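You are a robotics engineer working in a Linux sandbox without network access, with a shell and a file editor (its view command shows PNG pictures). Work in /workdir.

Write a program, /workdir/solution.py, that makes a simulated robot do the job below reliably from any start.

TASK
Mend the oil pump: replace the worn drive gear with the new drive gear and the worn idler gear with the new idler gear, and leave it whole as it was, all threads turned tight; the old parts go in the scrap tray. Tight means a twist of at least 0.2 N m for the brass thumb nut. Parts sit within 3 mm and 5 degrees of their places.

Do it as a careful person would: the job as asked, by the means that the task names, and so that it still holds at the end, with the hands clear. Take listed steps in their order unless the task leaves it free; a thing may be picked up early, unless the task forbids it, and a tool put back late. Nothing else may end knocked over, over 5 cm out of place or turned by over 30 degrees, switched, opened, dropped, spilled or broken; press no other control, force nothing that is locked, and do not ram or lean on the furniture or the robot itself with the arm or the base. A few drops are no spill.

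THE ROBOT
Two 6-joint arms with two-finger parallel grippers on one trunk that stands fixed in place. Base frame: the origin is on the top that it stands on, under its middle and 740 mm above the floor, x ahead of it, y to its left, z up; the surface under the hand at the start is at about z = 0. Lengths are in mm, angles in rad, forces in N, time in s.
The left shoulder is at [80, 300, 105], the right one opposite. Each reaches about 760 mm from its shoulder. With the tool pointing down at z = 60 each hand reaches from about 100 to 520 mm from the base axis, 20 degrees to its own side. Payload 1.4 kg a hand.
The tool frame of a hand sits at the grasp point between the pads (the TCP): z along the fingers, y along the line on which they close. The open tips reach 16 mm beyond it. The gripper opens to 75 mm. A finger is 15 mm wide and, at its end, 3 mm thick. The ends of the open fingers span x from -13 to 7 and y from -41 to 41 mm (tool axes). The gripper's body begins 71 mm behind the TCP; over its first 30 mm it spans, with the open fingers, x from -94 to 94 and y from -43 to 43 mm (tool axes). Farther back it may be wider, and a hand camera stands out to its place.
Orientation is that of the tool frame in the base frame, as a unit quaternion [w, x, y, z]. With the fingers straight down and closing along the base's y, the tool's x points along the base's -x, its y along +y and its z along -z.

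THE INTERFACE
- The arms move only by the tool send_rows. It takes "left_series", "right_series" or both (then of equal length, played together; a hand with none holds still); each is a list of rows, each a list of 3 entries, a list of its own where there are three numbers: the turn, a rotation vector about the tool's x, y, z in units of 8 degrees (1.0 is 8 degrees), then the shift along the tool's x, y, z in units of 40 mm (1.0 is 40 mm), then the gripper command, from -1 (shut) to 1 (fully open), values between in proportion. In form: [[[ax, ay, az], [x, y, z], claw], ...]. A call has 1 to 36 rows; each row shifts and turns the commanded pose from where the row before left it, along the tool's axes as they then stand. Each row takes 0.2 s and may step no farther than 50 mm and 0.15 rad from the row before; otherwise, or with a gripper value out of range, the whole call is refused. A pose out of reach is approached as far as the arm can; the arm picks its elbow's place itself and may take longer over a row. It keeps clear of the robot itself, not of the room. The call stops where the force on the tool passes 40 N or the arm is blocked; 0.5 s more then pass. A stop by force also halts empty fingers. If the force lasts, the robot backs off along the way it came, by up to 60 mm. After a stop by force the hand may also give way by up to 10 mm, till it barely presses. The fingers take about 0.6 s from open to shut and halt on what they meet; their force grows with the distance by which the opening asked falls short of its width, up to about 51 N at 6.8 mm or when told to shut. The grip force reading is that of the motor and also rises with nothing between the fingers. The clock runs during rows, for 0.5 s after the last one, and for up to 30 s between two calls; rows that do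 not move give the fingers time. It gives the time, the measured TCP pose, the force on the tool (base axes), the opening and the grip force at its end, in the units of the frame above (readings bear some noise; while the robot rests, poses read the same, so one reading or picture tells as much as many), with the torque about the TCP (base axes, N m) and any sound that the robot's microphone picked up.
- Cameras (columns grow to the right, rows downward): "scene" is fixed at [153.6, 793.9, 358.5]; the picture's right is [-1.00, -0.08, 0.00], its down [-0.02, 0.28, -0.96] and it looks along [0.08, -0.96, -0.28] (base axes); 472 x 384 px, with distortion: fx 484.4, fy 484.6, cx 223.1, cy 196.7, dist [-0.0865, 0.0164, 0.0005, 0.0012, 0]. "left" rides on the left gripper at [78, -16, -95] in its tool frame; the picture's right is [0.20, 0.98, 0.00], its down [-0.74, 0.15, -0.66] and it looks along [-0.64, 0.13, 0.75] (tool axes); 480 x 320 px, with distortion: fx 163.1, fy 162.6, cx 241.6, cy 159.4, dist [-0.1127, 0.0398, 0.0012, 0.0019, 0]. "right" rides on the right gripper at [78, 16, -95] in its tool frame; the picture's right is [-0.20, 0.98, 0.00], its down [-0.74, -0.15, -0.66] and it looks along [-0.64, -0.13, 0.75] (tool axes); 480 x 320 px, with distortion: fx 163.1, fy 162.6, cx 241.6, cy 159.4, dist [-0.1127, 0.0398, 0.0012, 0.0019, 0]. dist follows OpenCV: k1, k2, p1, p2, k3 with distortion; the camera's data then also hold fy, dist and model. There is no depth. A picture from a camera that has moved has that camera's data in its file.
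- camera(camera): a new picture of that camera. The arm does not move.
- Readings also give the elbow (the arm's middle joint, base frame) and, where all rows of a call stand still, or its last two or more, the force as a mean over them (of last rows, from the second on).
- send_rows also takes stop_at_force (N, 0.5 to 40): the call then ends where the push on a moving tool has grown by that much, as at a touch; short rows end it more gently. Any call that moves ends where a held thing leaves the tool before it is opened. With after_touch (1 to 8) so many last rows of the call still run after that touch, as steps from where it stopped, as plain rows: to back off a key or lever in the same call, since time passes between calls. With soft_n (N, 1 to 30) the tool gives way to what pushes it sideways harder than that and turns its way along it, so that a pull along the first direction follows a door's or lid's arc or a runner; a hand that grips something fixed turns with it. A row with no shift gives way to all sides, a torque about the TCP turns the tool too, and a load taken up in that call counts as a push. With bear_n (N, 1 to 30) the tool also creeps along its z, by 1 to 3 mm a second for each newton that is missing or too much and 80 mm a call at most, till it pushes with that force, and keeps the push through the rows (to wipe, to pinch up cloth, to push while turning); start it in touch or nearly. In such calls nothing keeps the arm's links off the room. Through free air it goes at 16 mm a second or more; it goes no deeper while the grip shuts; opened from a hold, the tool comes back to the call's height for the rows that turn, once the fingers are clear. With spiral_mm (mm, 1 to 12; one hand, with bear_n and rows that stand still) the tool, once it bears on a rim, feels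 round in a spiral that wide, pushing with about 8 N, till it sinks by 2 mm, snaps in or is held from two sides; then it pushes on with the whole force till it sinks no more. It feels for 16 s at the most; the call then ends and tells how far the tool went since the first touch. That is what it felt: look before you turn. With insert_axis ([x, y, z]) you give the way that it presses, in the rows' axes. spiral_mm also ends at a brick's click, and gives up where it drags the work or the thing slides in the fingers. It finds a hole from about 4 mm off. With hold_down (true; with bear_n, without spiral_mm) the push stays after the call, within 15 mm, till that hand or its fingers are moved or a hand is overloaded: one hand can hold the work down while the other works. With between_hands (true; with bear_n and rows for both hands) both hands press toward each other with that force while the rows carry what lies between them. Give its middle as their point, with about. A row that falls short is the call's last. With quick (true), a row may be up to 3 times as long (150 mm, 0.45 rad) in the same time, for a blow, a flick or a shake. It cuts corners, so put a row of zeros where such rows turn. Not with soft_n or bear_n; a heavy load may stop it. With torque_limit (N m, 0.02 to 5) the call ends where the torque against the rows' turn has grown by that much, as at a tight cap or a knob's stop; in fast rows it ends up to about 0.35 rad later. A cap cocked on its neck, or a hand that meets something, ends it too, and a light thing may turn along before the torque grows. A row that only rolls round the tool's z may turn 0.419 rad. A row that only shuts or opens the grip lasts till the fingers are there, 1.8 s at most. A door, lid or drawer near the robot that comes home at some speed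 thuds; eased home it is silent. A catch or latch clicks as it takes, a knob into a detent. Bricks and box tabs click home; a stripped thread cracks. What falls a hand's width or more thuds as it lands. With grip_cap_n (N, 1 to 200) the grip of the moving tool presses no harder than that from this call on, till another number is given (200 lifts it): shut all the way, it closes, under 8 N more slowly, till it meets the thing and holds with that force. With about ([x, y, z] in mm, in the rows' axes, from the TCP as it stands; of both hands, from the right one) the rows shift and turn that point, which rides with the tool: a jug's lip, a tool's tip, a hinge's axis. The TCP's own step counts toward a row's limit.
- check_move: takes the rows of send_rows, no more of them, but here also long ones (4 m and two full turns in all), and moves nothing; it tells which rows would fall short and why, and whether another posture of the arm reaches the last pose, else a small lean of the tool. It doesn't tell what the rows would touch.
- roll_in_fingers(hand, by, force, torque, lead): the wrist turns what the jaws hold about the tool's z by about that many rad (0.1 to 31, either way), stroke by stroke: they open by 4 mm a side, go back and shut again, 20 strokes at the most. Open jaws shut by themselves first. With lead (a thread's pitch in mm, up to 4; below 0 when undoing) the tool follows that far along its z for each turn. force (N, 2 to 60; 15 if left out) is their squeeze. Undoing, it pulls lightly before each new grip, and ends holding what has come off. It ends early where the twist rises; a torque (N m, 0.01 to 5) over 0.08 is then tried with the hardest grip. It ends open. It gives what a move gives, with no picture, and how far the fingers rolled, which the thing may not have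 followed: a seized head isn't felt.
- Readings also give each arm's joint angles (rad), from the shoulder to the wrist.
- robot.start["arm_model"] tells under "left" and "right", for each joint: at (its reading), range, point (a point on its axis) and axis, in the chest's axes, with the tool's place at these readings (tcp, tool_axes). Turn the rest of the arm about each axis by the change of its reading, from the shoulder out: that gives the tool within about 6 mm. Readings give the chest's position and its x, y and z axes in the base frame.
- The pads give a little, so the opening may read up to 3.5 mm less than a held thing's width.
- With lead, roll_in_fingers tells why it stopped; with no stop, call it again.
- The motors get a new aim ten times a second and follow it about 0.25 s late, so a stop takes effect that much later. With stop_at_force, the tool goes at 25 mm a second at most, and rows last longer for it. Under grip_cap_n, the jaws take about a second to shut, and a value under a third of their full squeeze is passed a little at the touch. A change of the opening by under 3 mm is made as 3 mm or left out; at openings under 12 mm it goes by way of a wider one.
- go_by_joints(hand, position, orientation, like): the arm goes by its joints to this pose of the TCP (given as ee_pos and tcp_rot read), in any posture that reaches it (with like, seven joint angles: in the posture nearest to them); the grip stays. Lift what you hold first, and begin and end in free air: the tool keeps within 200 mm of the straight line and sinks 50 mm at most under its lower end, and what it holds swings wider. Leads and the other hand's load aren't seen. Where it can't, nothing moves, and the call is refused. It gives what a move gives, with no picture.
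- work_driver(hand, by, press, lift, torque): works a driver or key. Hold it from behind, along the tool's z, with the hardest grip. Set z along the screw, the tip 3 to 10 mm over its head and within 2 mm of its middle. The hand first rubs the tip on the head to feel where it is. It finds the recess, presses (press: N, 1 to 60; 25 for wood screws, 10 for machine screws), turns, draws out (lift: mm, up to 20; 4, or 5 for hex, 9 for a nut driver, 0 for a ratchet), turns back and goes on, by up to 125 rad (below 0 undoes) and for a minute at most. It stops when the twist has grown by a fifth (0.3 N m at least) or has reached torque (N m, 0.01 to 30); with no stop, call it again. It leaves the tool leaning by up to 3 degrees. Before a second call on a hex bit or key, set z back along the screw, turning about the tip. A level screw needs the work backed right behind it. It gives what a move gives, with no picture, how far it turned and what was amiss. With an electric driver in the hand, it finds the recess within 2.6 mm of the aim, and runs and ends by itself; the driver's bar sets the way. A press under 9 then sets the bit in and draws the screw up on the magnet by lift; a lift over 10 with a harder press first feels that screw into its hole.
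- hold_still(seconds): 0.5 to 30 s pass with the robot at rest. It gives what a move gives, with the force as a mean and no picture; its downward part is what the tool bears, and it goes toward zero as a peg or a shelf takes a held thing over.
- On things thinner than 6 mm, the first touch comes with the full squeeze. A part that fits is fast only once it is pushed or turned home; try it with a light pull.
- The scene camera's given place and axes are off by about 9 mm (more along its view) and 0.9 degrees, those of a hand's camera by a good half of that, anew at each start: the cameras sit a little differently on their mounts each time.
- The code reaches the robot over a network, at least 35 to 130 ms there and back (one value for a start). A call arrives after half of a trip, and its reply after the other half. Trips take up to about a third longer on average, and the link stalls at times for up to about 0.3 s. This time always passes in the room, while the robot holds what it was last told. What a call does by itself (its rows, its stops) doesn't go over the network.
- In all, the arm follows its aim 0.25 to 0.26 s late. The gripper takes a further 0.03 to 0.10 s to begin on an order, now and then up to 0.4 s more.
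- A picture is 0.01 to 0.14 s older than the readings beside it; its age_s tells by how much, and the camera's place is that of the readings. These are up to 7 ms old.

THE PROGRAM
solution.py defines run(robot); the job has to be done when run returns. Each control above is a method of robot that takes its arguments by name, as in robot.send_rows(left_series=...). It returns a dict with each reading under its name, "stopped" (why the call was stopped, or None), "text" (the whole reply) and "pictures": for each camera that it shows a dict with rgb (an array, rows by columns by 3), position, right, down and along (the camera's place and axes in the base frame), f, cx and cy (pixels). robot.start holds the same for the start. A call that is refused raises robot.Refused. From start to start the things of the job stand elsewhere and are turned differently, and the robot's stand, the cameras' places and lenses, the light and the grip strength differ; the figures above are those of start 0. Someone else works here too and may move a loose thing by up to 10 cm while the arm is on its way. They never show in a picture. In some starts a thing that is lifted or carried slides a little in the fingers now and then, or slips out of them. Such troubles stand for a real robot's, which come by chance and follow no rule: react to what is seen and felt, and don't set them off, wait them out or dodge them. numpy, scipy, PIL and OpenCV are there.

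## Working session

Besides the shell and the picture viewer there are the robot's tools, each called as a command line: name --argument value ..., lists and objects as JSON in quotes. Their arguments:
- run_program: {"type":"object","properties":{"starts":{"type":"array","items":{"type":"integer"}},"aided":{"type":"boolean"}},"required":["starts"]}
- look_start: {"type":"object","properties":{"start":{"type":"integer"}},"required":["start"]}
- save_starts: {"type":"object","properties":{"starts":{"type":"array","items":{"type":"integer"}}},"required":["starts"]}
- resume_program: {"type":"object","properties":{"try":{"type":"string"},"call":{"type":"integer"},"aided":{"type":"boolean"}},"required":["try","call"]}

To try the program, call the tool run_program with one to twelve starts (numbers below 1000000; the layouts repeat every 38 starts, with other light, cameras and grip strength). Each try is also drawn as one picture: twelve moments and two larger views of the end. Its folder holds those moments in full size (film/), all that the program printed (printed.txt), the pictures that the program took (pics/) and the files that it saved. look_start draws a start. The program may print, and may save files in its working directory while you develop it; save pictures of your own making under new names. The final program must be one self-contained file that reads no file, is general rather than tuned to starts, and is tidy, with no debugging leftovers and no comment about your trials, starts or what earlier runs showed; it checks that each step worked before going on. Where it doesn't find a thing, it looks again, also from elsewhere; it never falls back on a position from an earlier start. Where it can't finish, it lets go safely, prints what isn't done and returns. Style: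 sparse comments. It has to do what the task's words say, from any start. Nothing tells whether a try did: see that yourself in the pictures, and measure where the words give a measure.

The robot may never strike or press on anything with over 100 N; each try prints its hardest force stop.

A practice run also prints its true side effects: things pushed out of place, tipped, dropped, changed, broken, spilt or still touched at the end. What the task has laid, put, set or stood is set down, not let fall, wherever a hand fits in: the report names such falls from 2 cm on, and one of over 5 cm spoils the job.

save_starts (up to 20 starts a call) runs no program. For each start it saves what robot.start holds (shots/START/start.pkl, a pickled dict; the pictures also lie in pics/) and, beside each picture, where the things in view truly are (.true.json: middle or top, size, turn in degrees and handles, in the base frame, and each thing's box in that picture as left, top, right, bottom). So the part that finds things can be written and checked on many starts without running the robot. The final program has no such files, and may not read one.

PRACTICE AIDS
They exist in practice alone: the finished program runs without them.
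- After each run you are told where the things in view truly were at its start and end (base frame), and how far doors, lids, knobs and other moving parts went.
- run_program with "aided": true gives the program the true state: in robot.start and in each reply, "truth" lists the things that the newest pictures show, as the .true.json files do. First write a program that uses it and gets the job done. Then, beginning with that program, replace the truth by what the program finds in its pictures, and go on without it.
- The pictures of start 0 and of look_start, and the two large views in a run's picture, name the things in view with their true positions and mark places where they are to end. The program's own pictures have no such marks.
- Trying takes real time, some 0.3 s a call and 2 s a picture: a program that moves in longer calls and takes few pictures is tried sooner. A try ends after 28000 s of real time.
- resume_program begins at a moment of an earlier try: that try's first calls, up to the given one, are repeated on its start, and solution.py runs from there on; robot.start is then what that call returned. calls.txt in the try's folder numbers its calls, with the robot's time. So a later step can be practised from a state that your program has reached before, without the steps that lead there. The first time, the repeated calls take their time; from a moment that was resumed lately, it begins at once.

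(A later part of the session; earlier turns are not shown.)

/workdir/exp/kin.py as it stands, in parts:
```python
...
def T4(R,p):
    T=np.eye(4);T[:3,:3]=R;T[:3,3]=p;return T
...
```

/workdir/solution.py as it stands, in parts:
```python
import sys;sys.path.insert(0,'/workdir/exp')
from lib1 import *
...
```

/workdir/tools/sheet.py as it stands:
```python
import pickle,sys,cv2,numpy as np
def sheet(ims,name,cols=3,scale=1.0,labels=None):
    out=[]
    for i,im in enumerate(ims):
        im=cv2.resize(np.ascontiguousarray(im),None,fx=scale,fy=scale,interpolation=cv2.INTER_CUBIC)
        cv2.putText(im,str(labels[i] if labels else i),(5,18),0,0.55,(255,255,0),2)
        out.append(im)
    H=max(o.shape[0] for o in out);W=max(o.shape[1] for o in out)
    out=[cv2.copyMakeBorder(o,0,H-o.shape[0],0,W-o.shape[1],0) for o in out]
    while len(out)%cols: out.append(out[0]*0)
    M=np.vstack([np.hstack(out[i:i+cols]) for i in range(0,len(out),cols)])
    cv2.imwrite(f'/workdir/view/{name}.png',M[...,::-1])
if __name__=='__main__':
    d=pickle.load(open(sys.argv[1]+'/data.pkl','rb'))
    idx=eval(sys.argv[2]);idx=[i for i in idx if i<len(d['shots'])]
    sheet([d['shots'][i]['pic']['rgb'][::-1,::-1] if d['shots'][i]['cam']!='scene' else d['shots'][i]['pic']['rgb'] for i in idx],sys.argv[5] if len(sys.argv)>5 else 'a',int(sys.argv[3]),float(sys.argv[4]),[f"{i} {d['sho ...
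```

View /workdir/view/a.png

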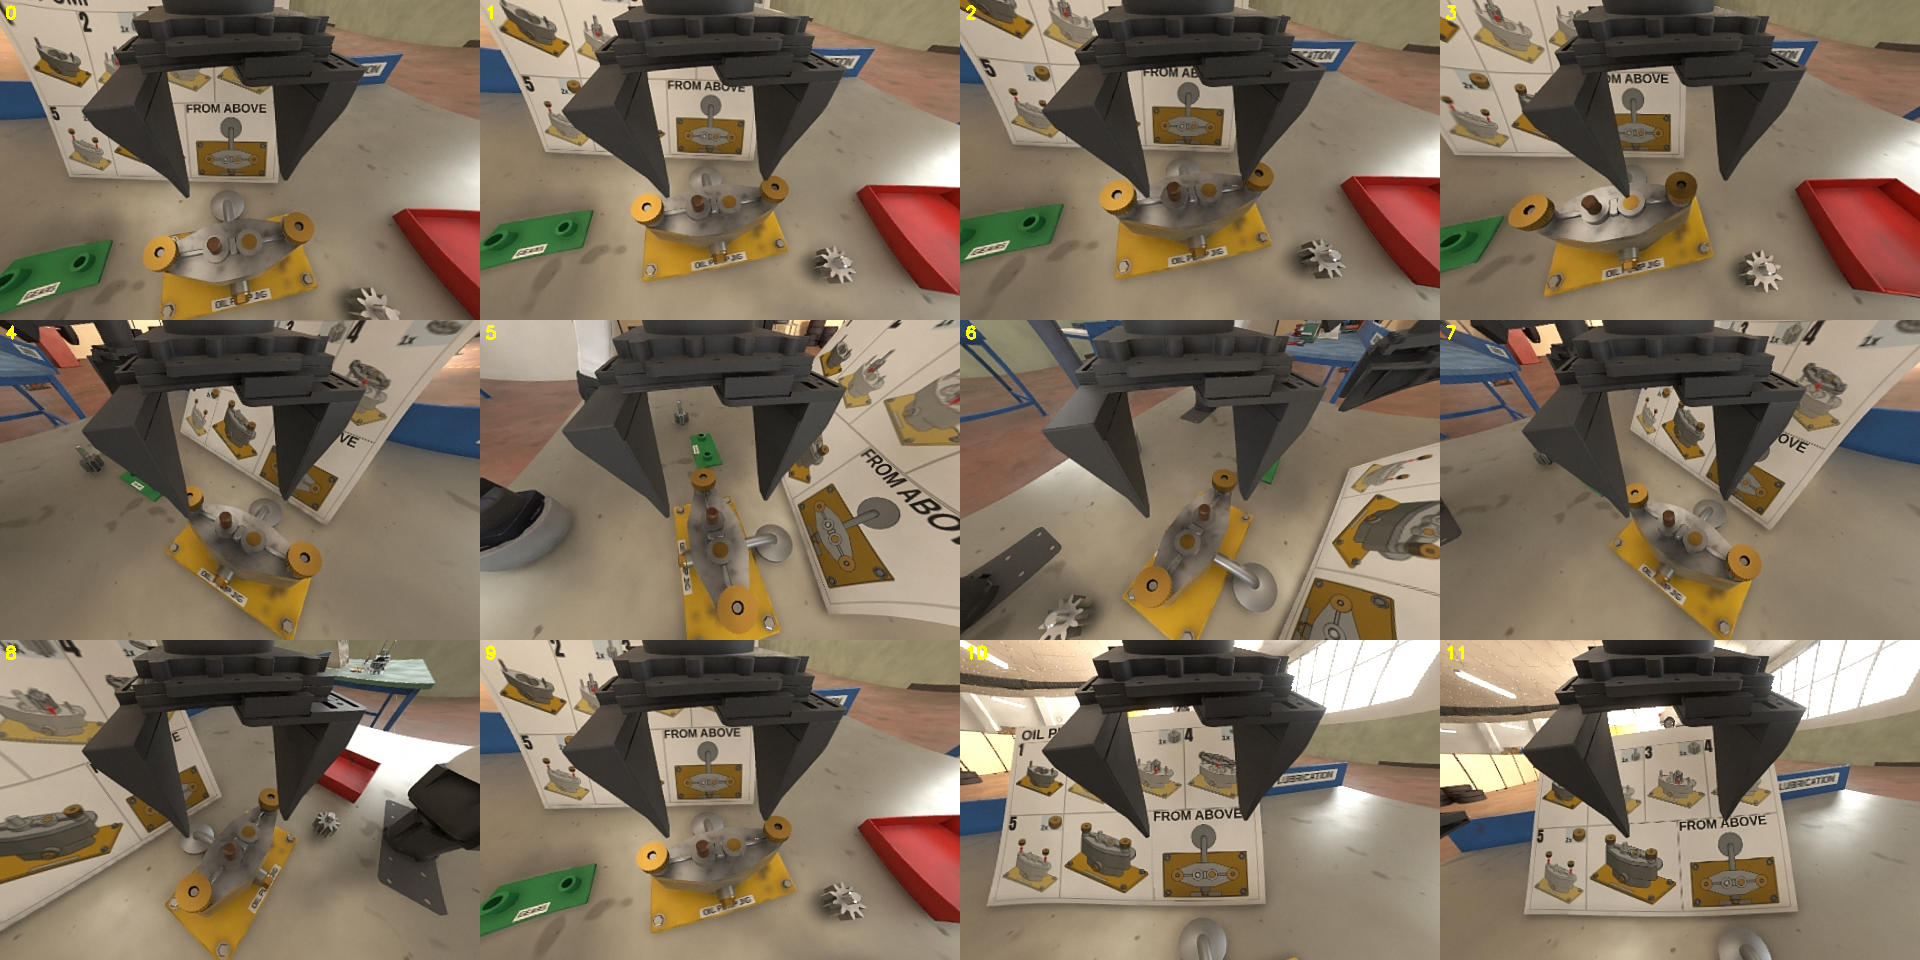

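View /workdir/view/b.png

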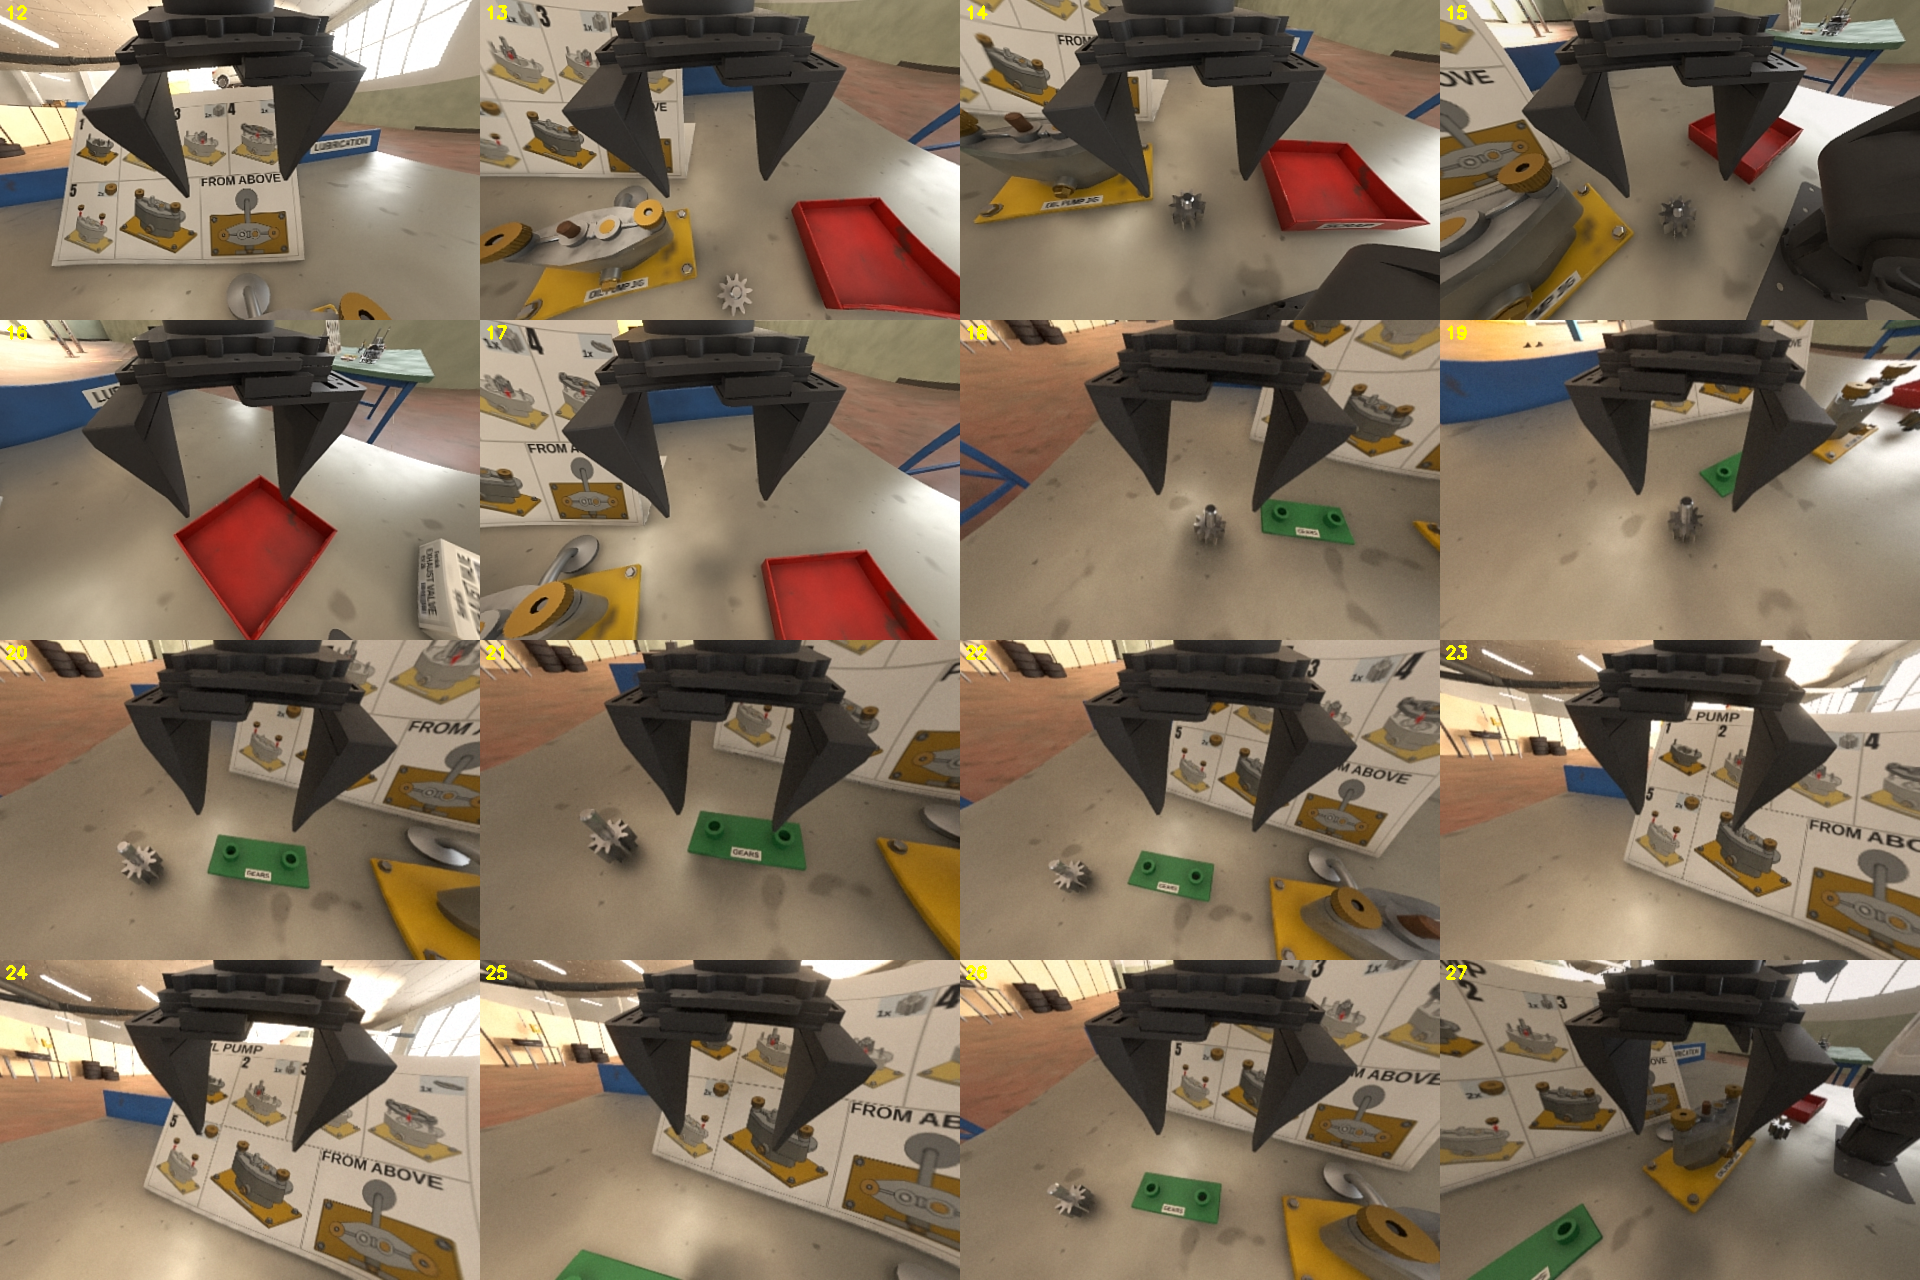

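```bash
cd /workdir; cat > /tmp/z.py <<'E'
import sys;sys.path.insert(0,'tools')
from sheet import *
d=pickle.load(open('runs/005_start0/data.pkl','rb'))['shots']
def c(i,x,y,w,h): return d[i]['pic']['rgb'][::-1,::-1][y:y+h,x:x+w]
sheet([c(0,130,170,200,150),c(3,50,150,240,160),c(5,160,140,180,180),c(13,0,170,290,150)],'a',2,3.3)
sheet([c(0,10,0,280,190),c(24,140,70,340,230)],'b',2,3)
sheet([c(13,220,250,70,70),c(14,195,175,70,70),c(3,285,235,70,70),c(18,215,170,70,70),c(21,95,165,70,70),c(20,105,190,70,70)],'c',3,6)
E
python3 /tmp/z.py
```

```text
(no output)
```

View /workdir/view/a.png

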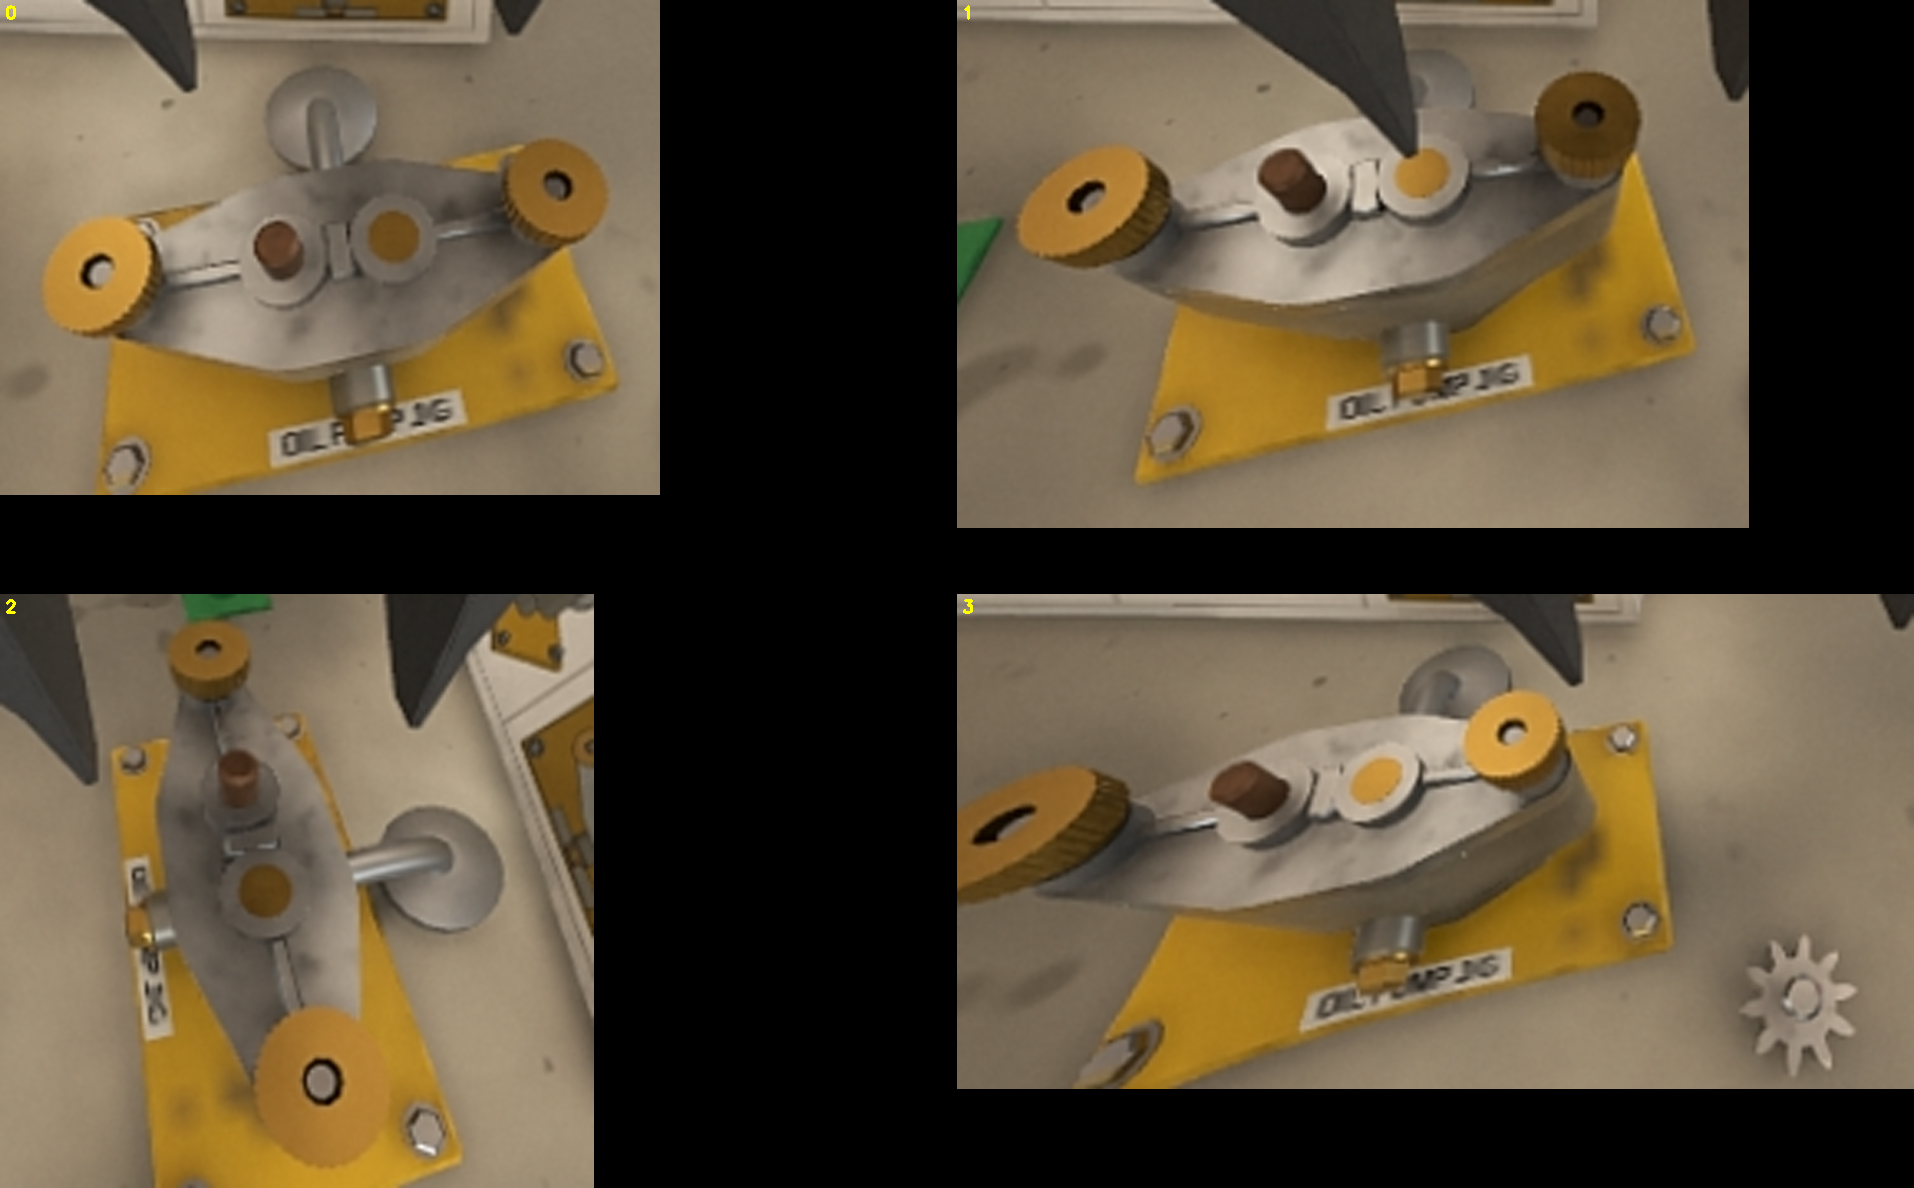

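View /workdir/view/c.png

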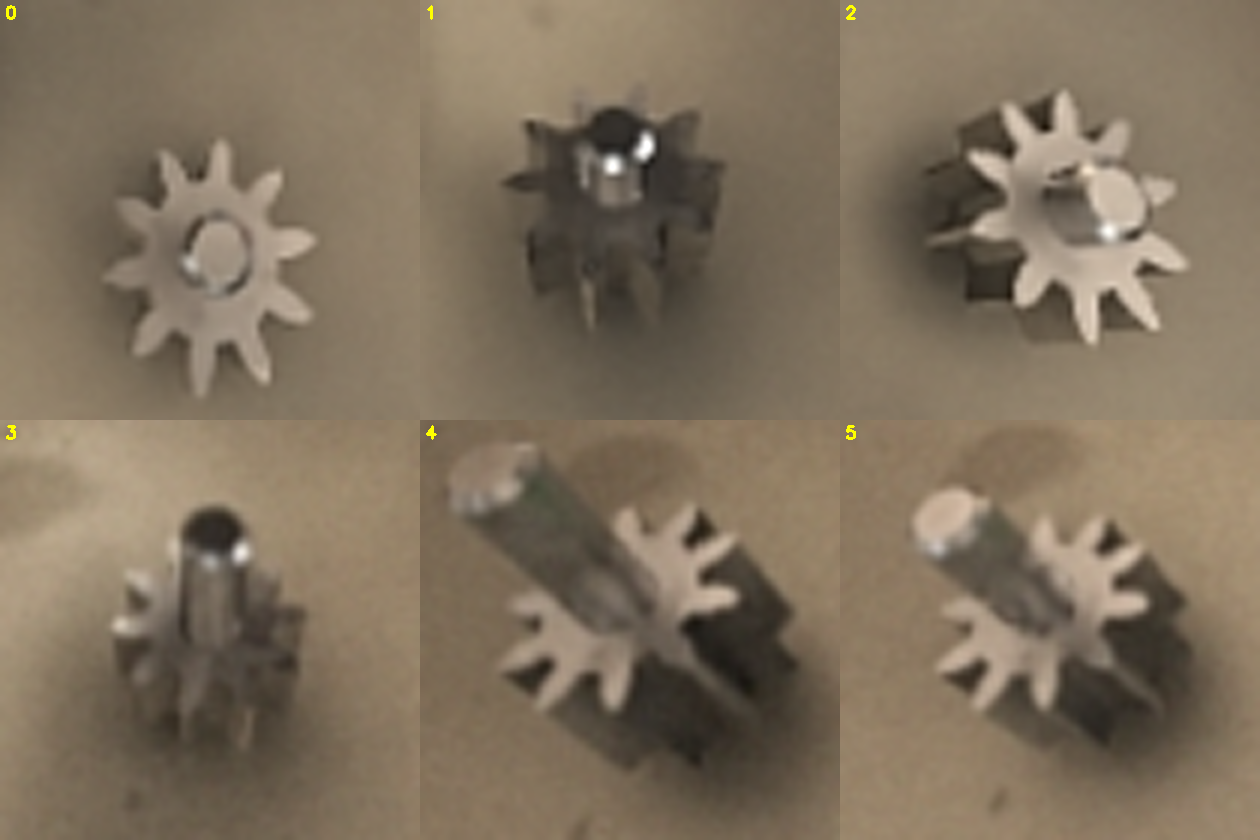

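```bash
cd /workdir; cat > tools/vt.py <<'E'
import sys;sys.path.insert(0,'/workdir/exp');sys.path.insert(0,'/workdir/tools')
from kin import *
from sheet import sheet
import pickle,cv2
def load(run): return pickle.load(open(f'/workdir/runs/{run}/data.pkl','rb'))
def camT(pic):
    u,_,v=np.linalg.svd(np.array([pic['right'],pic['down'],pic['along']]).T)
    return T4(u@v,pic['position'])
def proj(pic,T,X):
    X=np.atleast_2d(np.asarray(X,float));c=(X-T[:3,3])@T[:3,:3]
    x=c[:,0]/c[:,2];y=c[:,1]/c[:,2];k1,k2,p1,p2=pic['dist'][:4];r=x*x+y*y;s=1+k1*r+k2*r*r
    return np.c_[pic['f']*(x*s+2*p1*x*y+p2*(r+2*x*x))+pic['cx'],pic['fy']*(y*s+p1*(r+2*y*y)+2*p2*x*y)+pic['cy']]
def ray(pic,T,uv):
    K=np.array([[pic['f'],0,pic['cx']],[0,pic['fy'],pic['cy']],[0,0,1]])
    n=cv2.undistortPointsIter(np.asarray(uv,float).reshape(-1,1,2),K,np.array(pic['dist'],float),None,None,(3,50,1e-9)).reshape(-1,2)
    return np.c_[n,np.ones(len(n))]@T[:3,:3].T
def onz(pic,T,uv,z):
    d=ray(pic,T,uv);return T[:3,3]+d*((z-T[2,3])/d[:,2])[:,None]
def zoom(pic,box=None,k=4,pts=(),grid=0,flip=True):
    "box in unflipped px x0,y0,x1,y1"
    im=pic['rgb'];H,W=im.shape[:2]
    x0,y0,x1,y1=box or (0,0,W,H);x0=max(0,int(x0));y0=max(0,int(y0));x1=min(W,int(x1));y1=min(H,int(y1))
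    o=cv2.resize(np.ascontiguousarray(im[y0:y1,x0:x1]),None,fx=k,fy=k,interpolation=cv2.INTER_CUBIC)
    for P,col in pts:
        for u,v in np.atleast_2d(P):
            if abs(u)<2000 and abs(v)<2000: cv2.circle(o,(int(((u-x0+.5)*k-.5)*16),int(((v-y0+.5)*k-.5)*16)),16,col,-1,cv2.LINE_AA,4)
    if grid:
        for u in range(-(-x0//grid)*grid,x1,grid):
            for v in range(-(-y0//grid)*grid,y1,grid): cv2.drawMarker(o,(int((u-x0+.5)*k),int((v-y0+.5)*k)),(0,255,255),0,5,1)
            cv2.putText(o,str(u),(int((u-x0+.5)*k)-12,o.shape[0]-4),0,0.4,(0,255,255),1)
        for v in range(-(-y0//grid)*grid,y1,grid): cv2.putText(o,str(v),(0,int((v-y0+.5)*k)+4),0,0.4,(0,255,255),1)
        return o
    return np.ascontiguousarray(o[::-1,::-1]) if flip else o
def ortho(pic,T,z,x0,x1,y0,y1,k=5):
    "top view at height z: x up, y left"
    xs=np.arange(x1,x0,-1/k);ys=np.arange(y1,y0,-1/k)
    X,Y=np.meshgrid(xs,ys,indexing='ij');uv=proj(pic,T,np.c_[X.ravel(),Y.ravel(),np.full(X.size,z)]).astype(np.float32).reshape(*X.shape,2)
    o=cv2.remap(pic['rgb'],uv[...,0],uv[...,1],cv2.INTER_CUBIC)
    for x in range(-(-x0//10)*10,x1,10):
        for y in range(-(-y0//10)*10,y1,10): cv2.drawMarker(o,(int((y1-y)*k),int((x1-x)*k)),(0,255,255) if x and y else (255,0,0),0,5,1)
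    return o
def circ(c,r,n=40): a=np.linspace(0,2*np.pi,n,endpoint=False);return np.array(c)+r*np.c_[np.cos(a),np.sin(a),0*a]
E
cat > /tmp/z.py <<'E'
import sys;sys.path.insert(0,'tools')
from vt import *
d=load('005_start0')['shots']
ims=[]
for i in [1,3,5,8]:
    p=d[i]['pic'];T=camT(p)
    M=np.vstack([circ([270,y,103],13.5) for y in(-38,-162)]+[circ([270,-84,103],5)])
    ims.append(zoom(p,(140,0,420 if i==3 else 380,180),3.6,[(proj(p,T,M),(255,0,255))],grid=20))
sheet(ims,'a',2)
E
python3 /tmp/z.py
```

```text
(no output)
```

View /workdir/view/a.png

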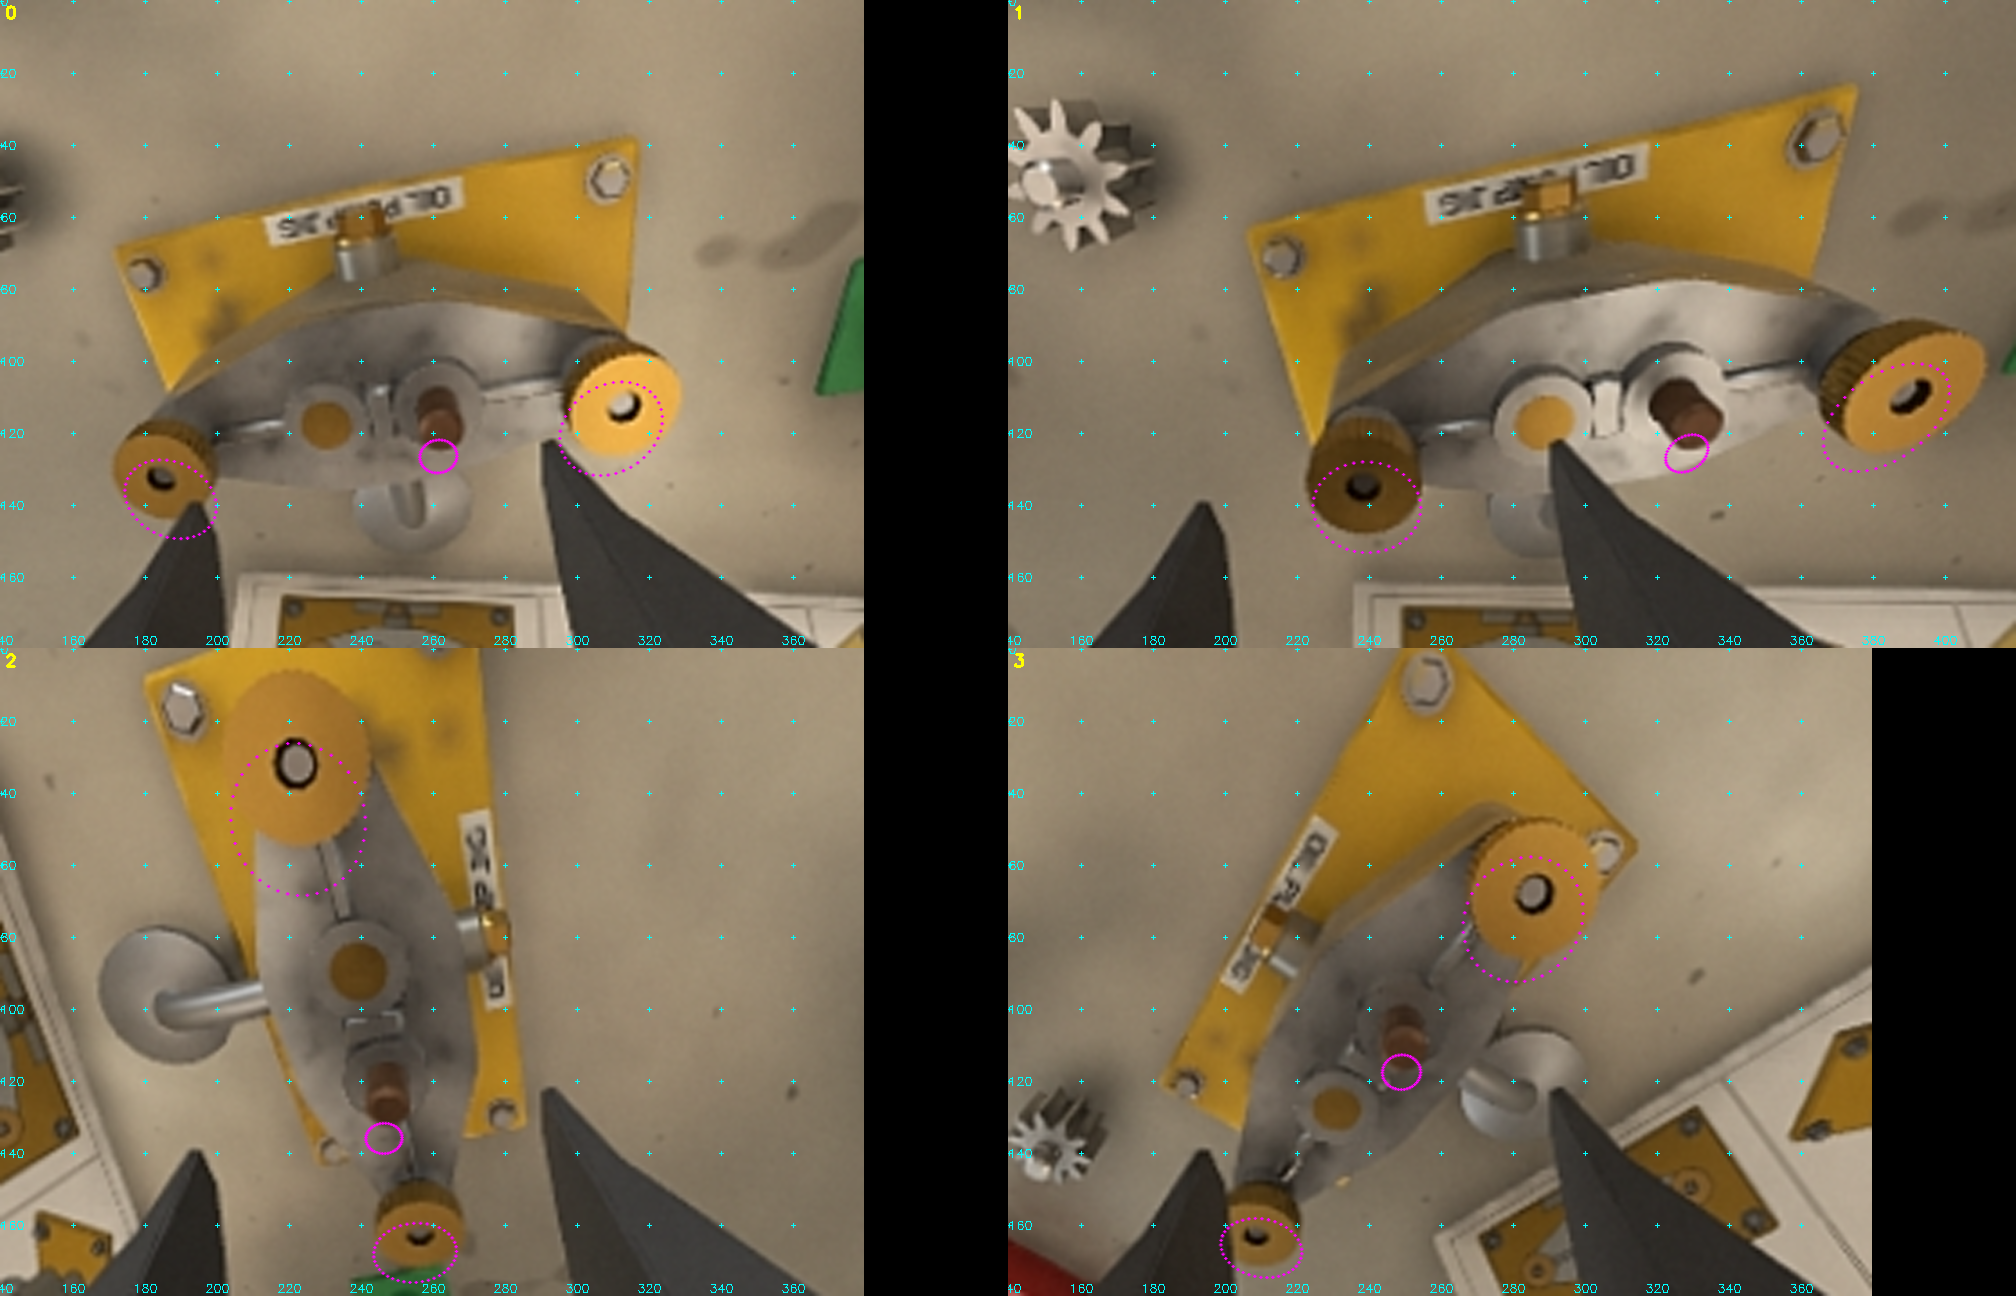

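```bash
cd /workdir; cat > /tmp/ba.py <<'E'
import sys;sys.path.insert(0,'tools')
from vt import *
from scipy.optimize import least_squares
d=load('005_start0')['shots']
obs={1:((0,0),dict(cNR=(115,246),cNL=(637,137),bNR=(145,274),bNL=(609,180),nR=(161,477),nL=(624,406),plug=(326,425),shaft=(440,428),lNR=(265,218),lFR=(271,245),lNL=(462,178),lFL=(464,207))),
3:((1008,0),dict(cNR=(1247,231),cNL=(1857,86),bNR=(1282,258),bNL=(1818,137),nR=(1364,487),nL=(1911,396),plug=(1547,422),shaft=(1700,425),lNR=(1424,192),lFR=(1432,224),lNL=(1648,143),lFL=(1646,180))),
5:((0,648),dict(cFR=(143,677),cNL=(525,1126),cFL=(320,1164),bFR=(183,711),bNL=(503,1114),bFL=(335,1152),nR=(296,763),nL=(419,1236),plug=(358,971),shaft=(388,1104),lNR=(488,809),lFR=(460,815),lNL=(512,1006),lFL=(487,1009))),
8:((1008,648),dict(cNR=(1160,1086),cFL=(1638,846),bNR=(1187,1086),bNL=(1428,684),bFL=(1605,853),nL=(1534,893),nR=(1256,1235),plug=(1337,1109),shaft=(1406,1048),lNL=(1315,817),lFL=(1338,834),lNR=(1221,982),lFR=(1241,994)))}
names=dict(xn=-55,xf=55,py=85,bxn=-45,bxf=45,by=75,bz=15,lxn=-52,lxf=-40,ly=33,plz=87)
def pts(m):
    o={}
    for a,x,bx,lx in(('N',m['xn'],m['bxn'],m['lxn']),('F',m['xf'],m['bxf'],m['lxf'])):
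        for b,s in(('L',1),('R',-1)):
            o['c'+a+b]=[x,s*m['py'],8];o['b'+a+b]=[bx,s*m['by'],m['bz']];o['l'+a+b]=[lx,s*m['ly'],8]
    o.update(nR=[0,-62,103],nL=[0,62,103],plug=[0,-16,m['plz']],shaft=[0,16,103])
    return o
O=np.array([270,-100,0.])
def cam(i,x):
    T=camT(d[i]['pic']);return T4(rot(x[3:]/100)@T[:3,:3],T[:3,3]+x[:3]-O)
def res(x):
    m=dict(zip(names,x[24:]));P=pts(m);r=[]
    for k,(i,(off,ob)) in enumerate(obs.items()):
        T=cam(i,x[6*k:6*k+6])
        uv=(np.array(list(ob.values()))-off)/3.6-.5+[140,0]
        r.append((proj(d[i]['pic'],T,[P[n] for n in ob])-uv).ravel())
    return np.concatenate(r)
s=least_squares(res,np.r_[np.zeros(24),list(names.values())],loss='soft_l1',f_scale=.5)
print(dict(zip(names,s.x[24:].round(2))),np.sqrt(np.mean(s.fun**2)))
print(s.x[:24].reshape(4,6)*[1,1,1,.573,.573,.573])
Ts={i:cam(i,s.x[6*k:6*k+6]) for k,i in enumerate(obs)}
pickle.dump(Ts,open('/tmp/T0.pkl','wb'))
sheet([ortho(d[i]['pic'],Ts[i],z,-50,50,-90,90,5) for i in(1,5,8) for z in (78,87)],'a',2,labels=[f'{i} z={z}' for i in(1,5,8) for z in (78,87)])
E
python3 /tmp/ba.py
```

```text
{'xn': np.float64(-50.11), 'xf': np.float64(47.84), 'py': np.float64(93.69), 'bxn': np.float64(-39.74), 'bxf': np.float64(38.54), 'by': np.float64(84.07), 'bz': np.float64(11.47), 'lxn': np.float64(-48.25), 'lxf': np.float64(-38.81), 'ly': np.float64(34.84), 'plz': np.float64(87.56)} 0.36296767050690265
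[[ 8.31 -0.07 -3.17 -0.75 -0.24  0.31]
 [ 7.57 -1.2  -2.85 -0.27 -0.27  0.27]
 [ 1.5  10.2  -2.19 -0.03 -0.61 -0.14]
 [ 2.06 -5.65 -3.04 -0.44 -0.52  0.61]]
```

View /workdir/view/a.png

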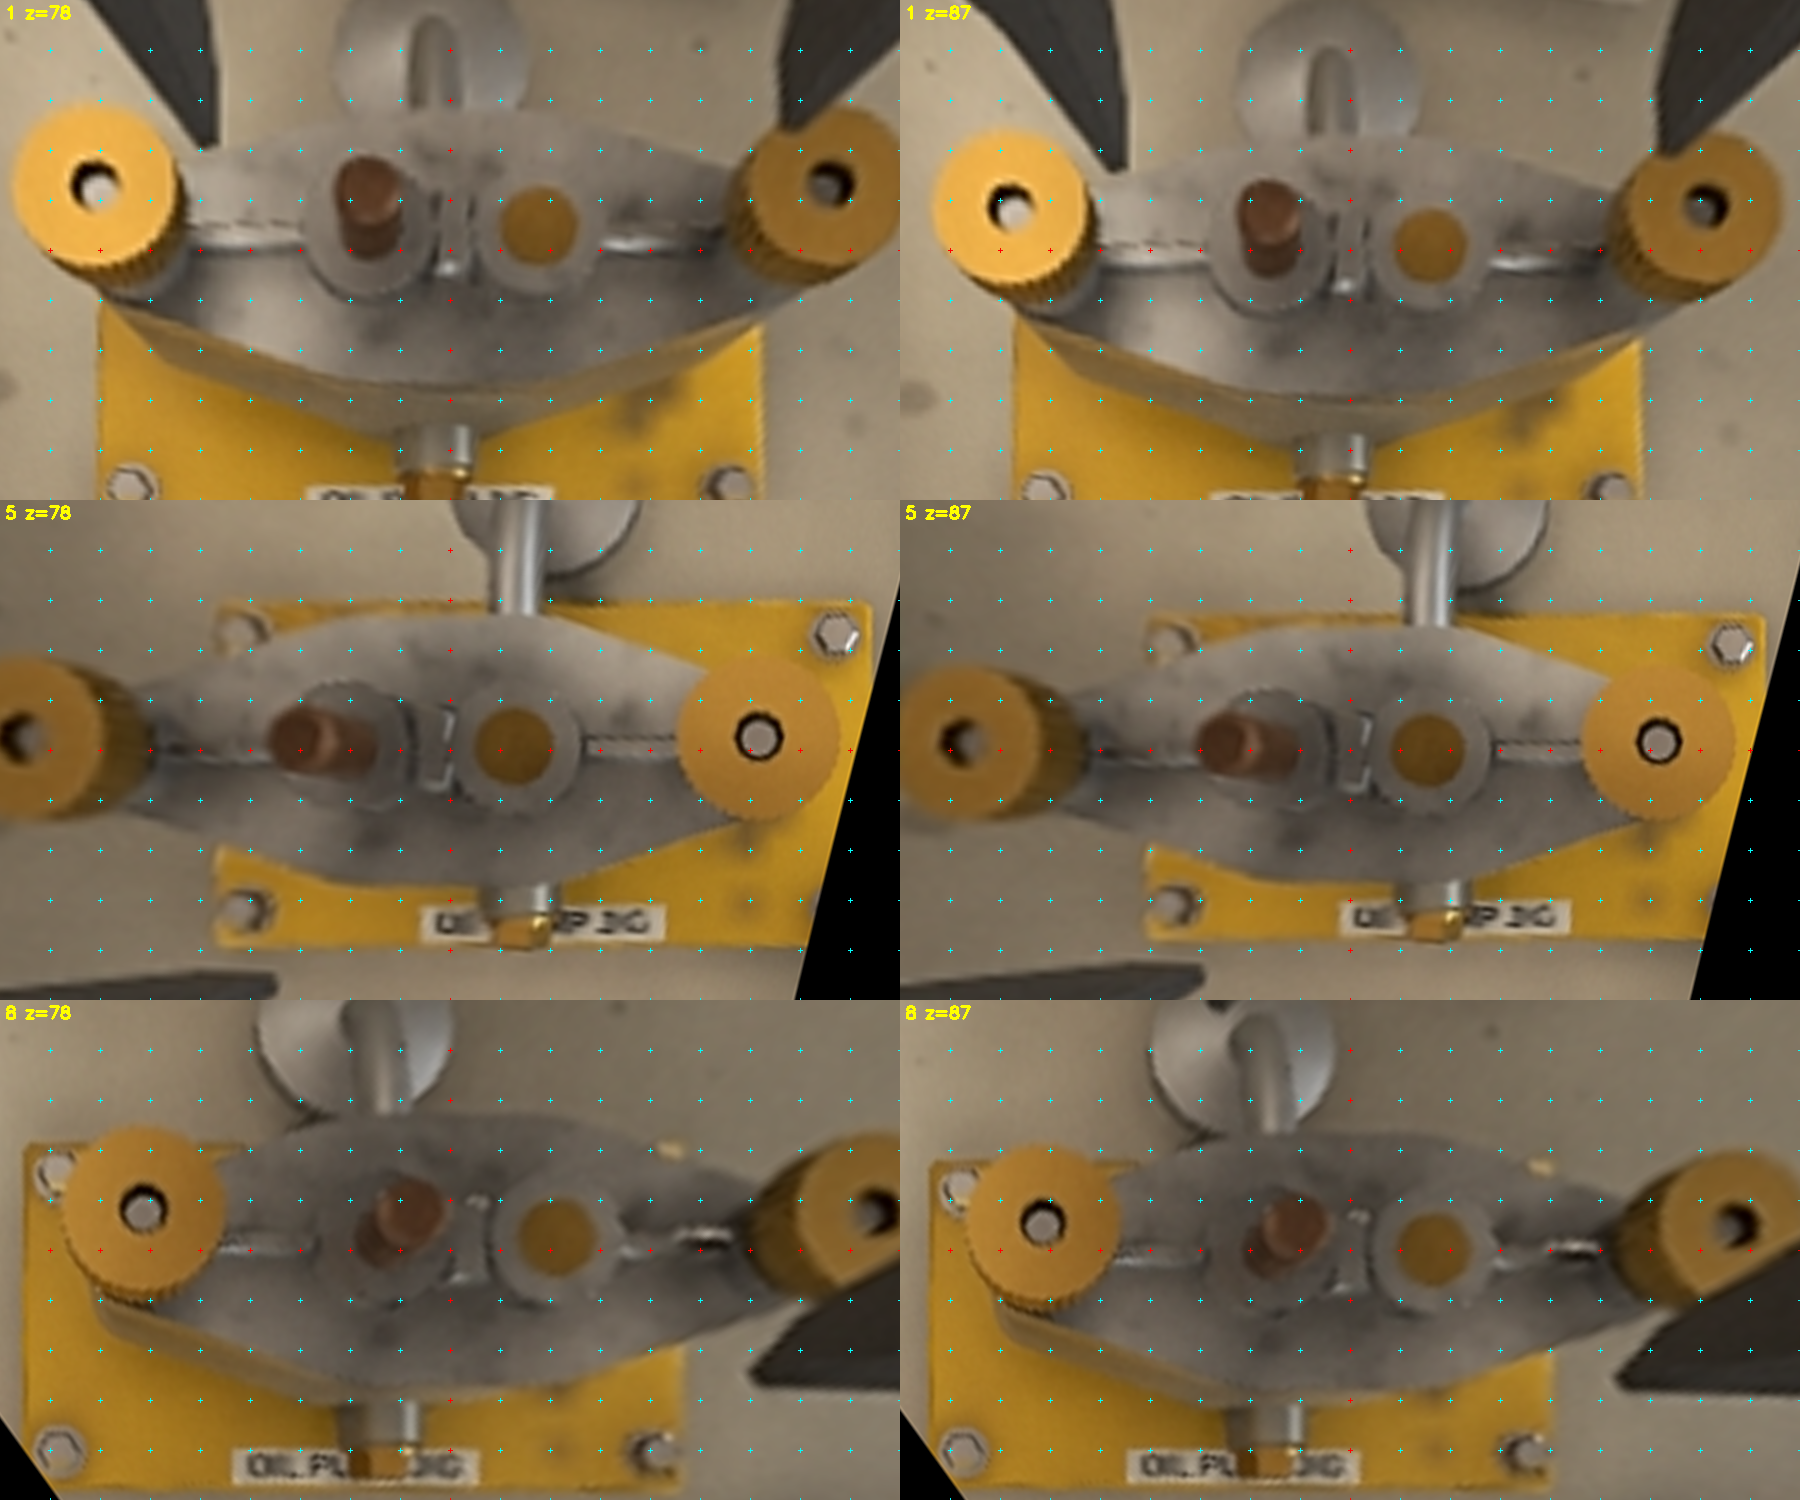

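```bash
cd /workdir; cat > /tmp/z.py <<'E'
import sys;sys.path.insert(0,'tools')
from vt import *
ims=[];lab=[]
for h in ['left','right']:
  A=np.array([pickle.load(open(f'shots/{s}/start.pkl','rb'))['pictures'][h]['rgb'] for s in range(38)])
  for s in [0,6,13,21]:
    ims.append(A[s][::-1,::-1]);lab.append(f'{h} {s}')
  ims.append(A.mean(0).astype(np.uint8)[::-1,::-1]);lab.append('mean')
  ims.append(A[33][::-1,::-1]);lab.append('33')
sheet([i[:230,70:410] for i in ims],'a',4,1.4,lab)
E
python3 /tmp/z.py
```

```text
(no output)
```

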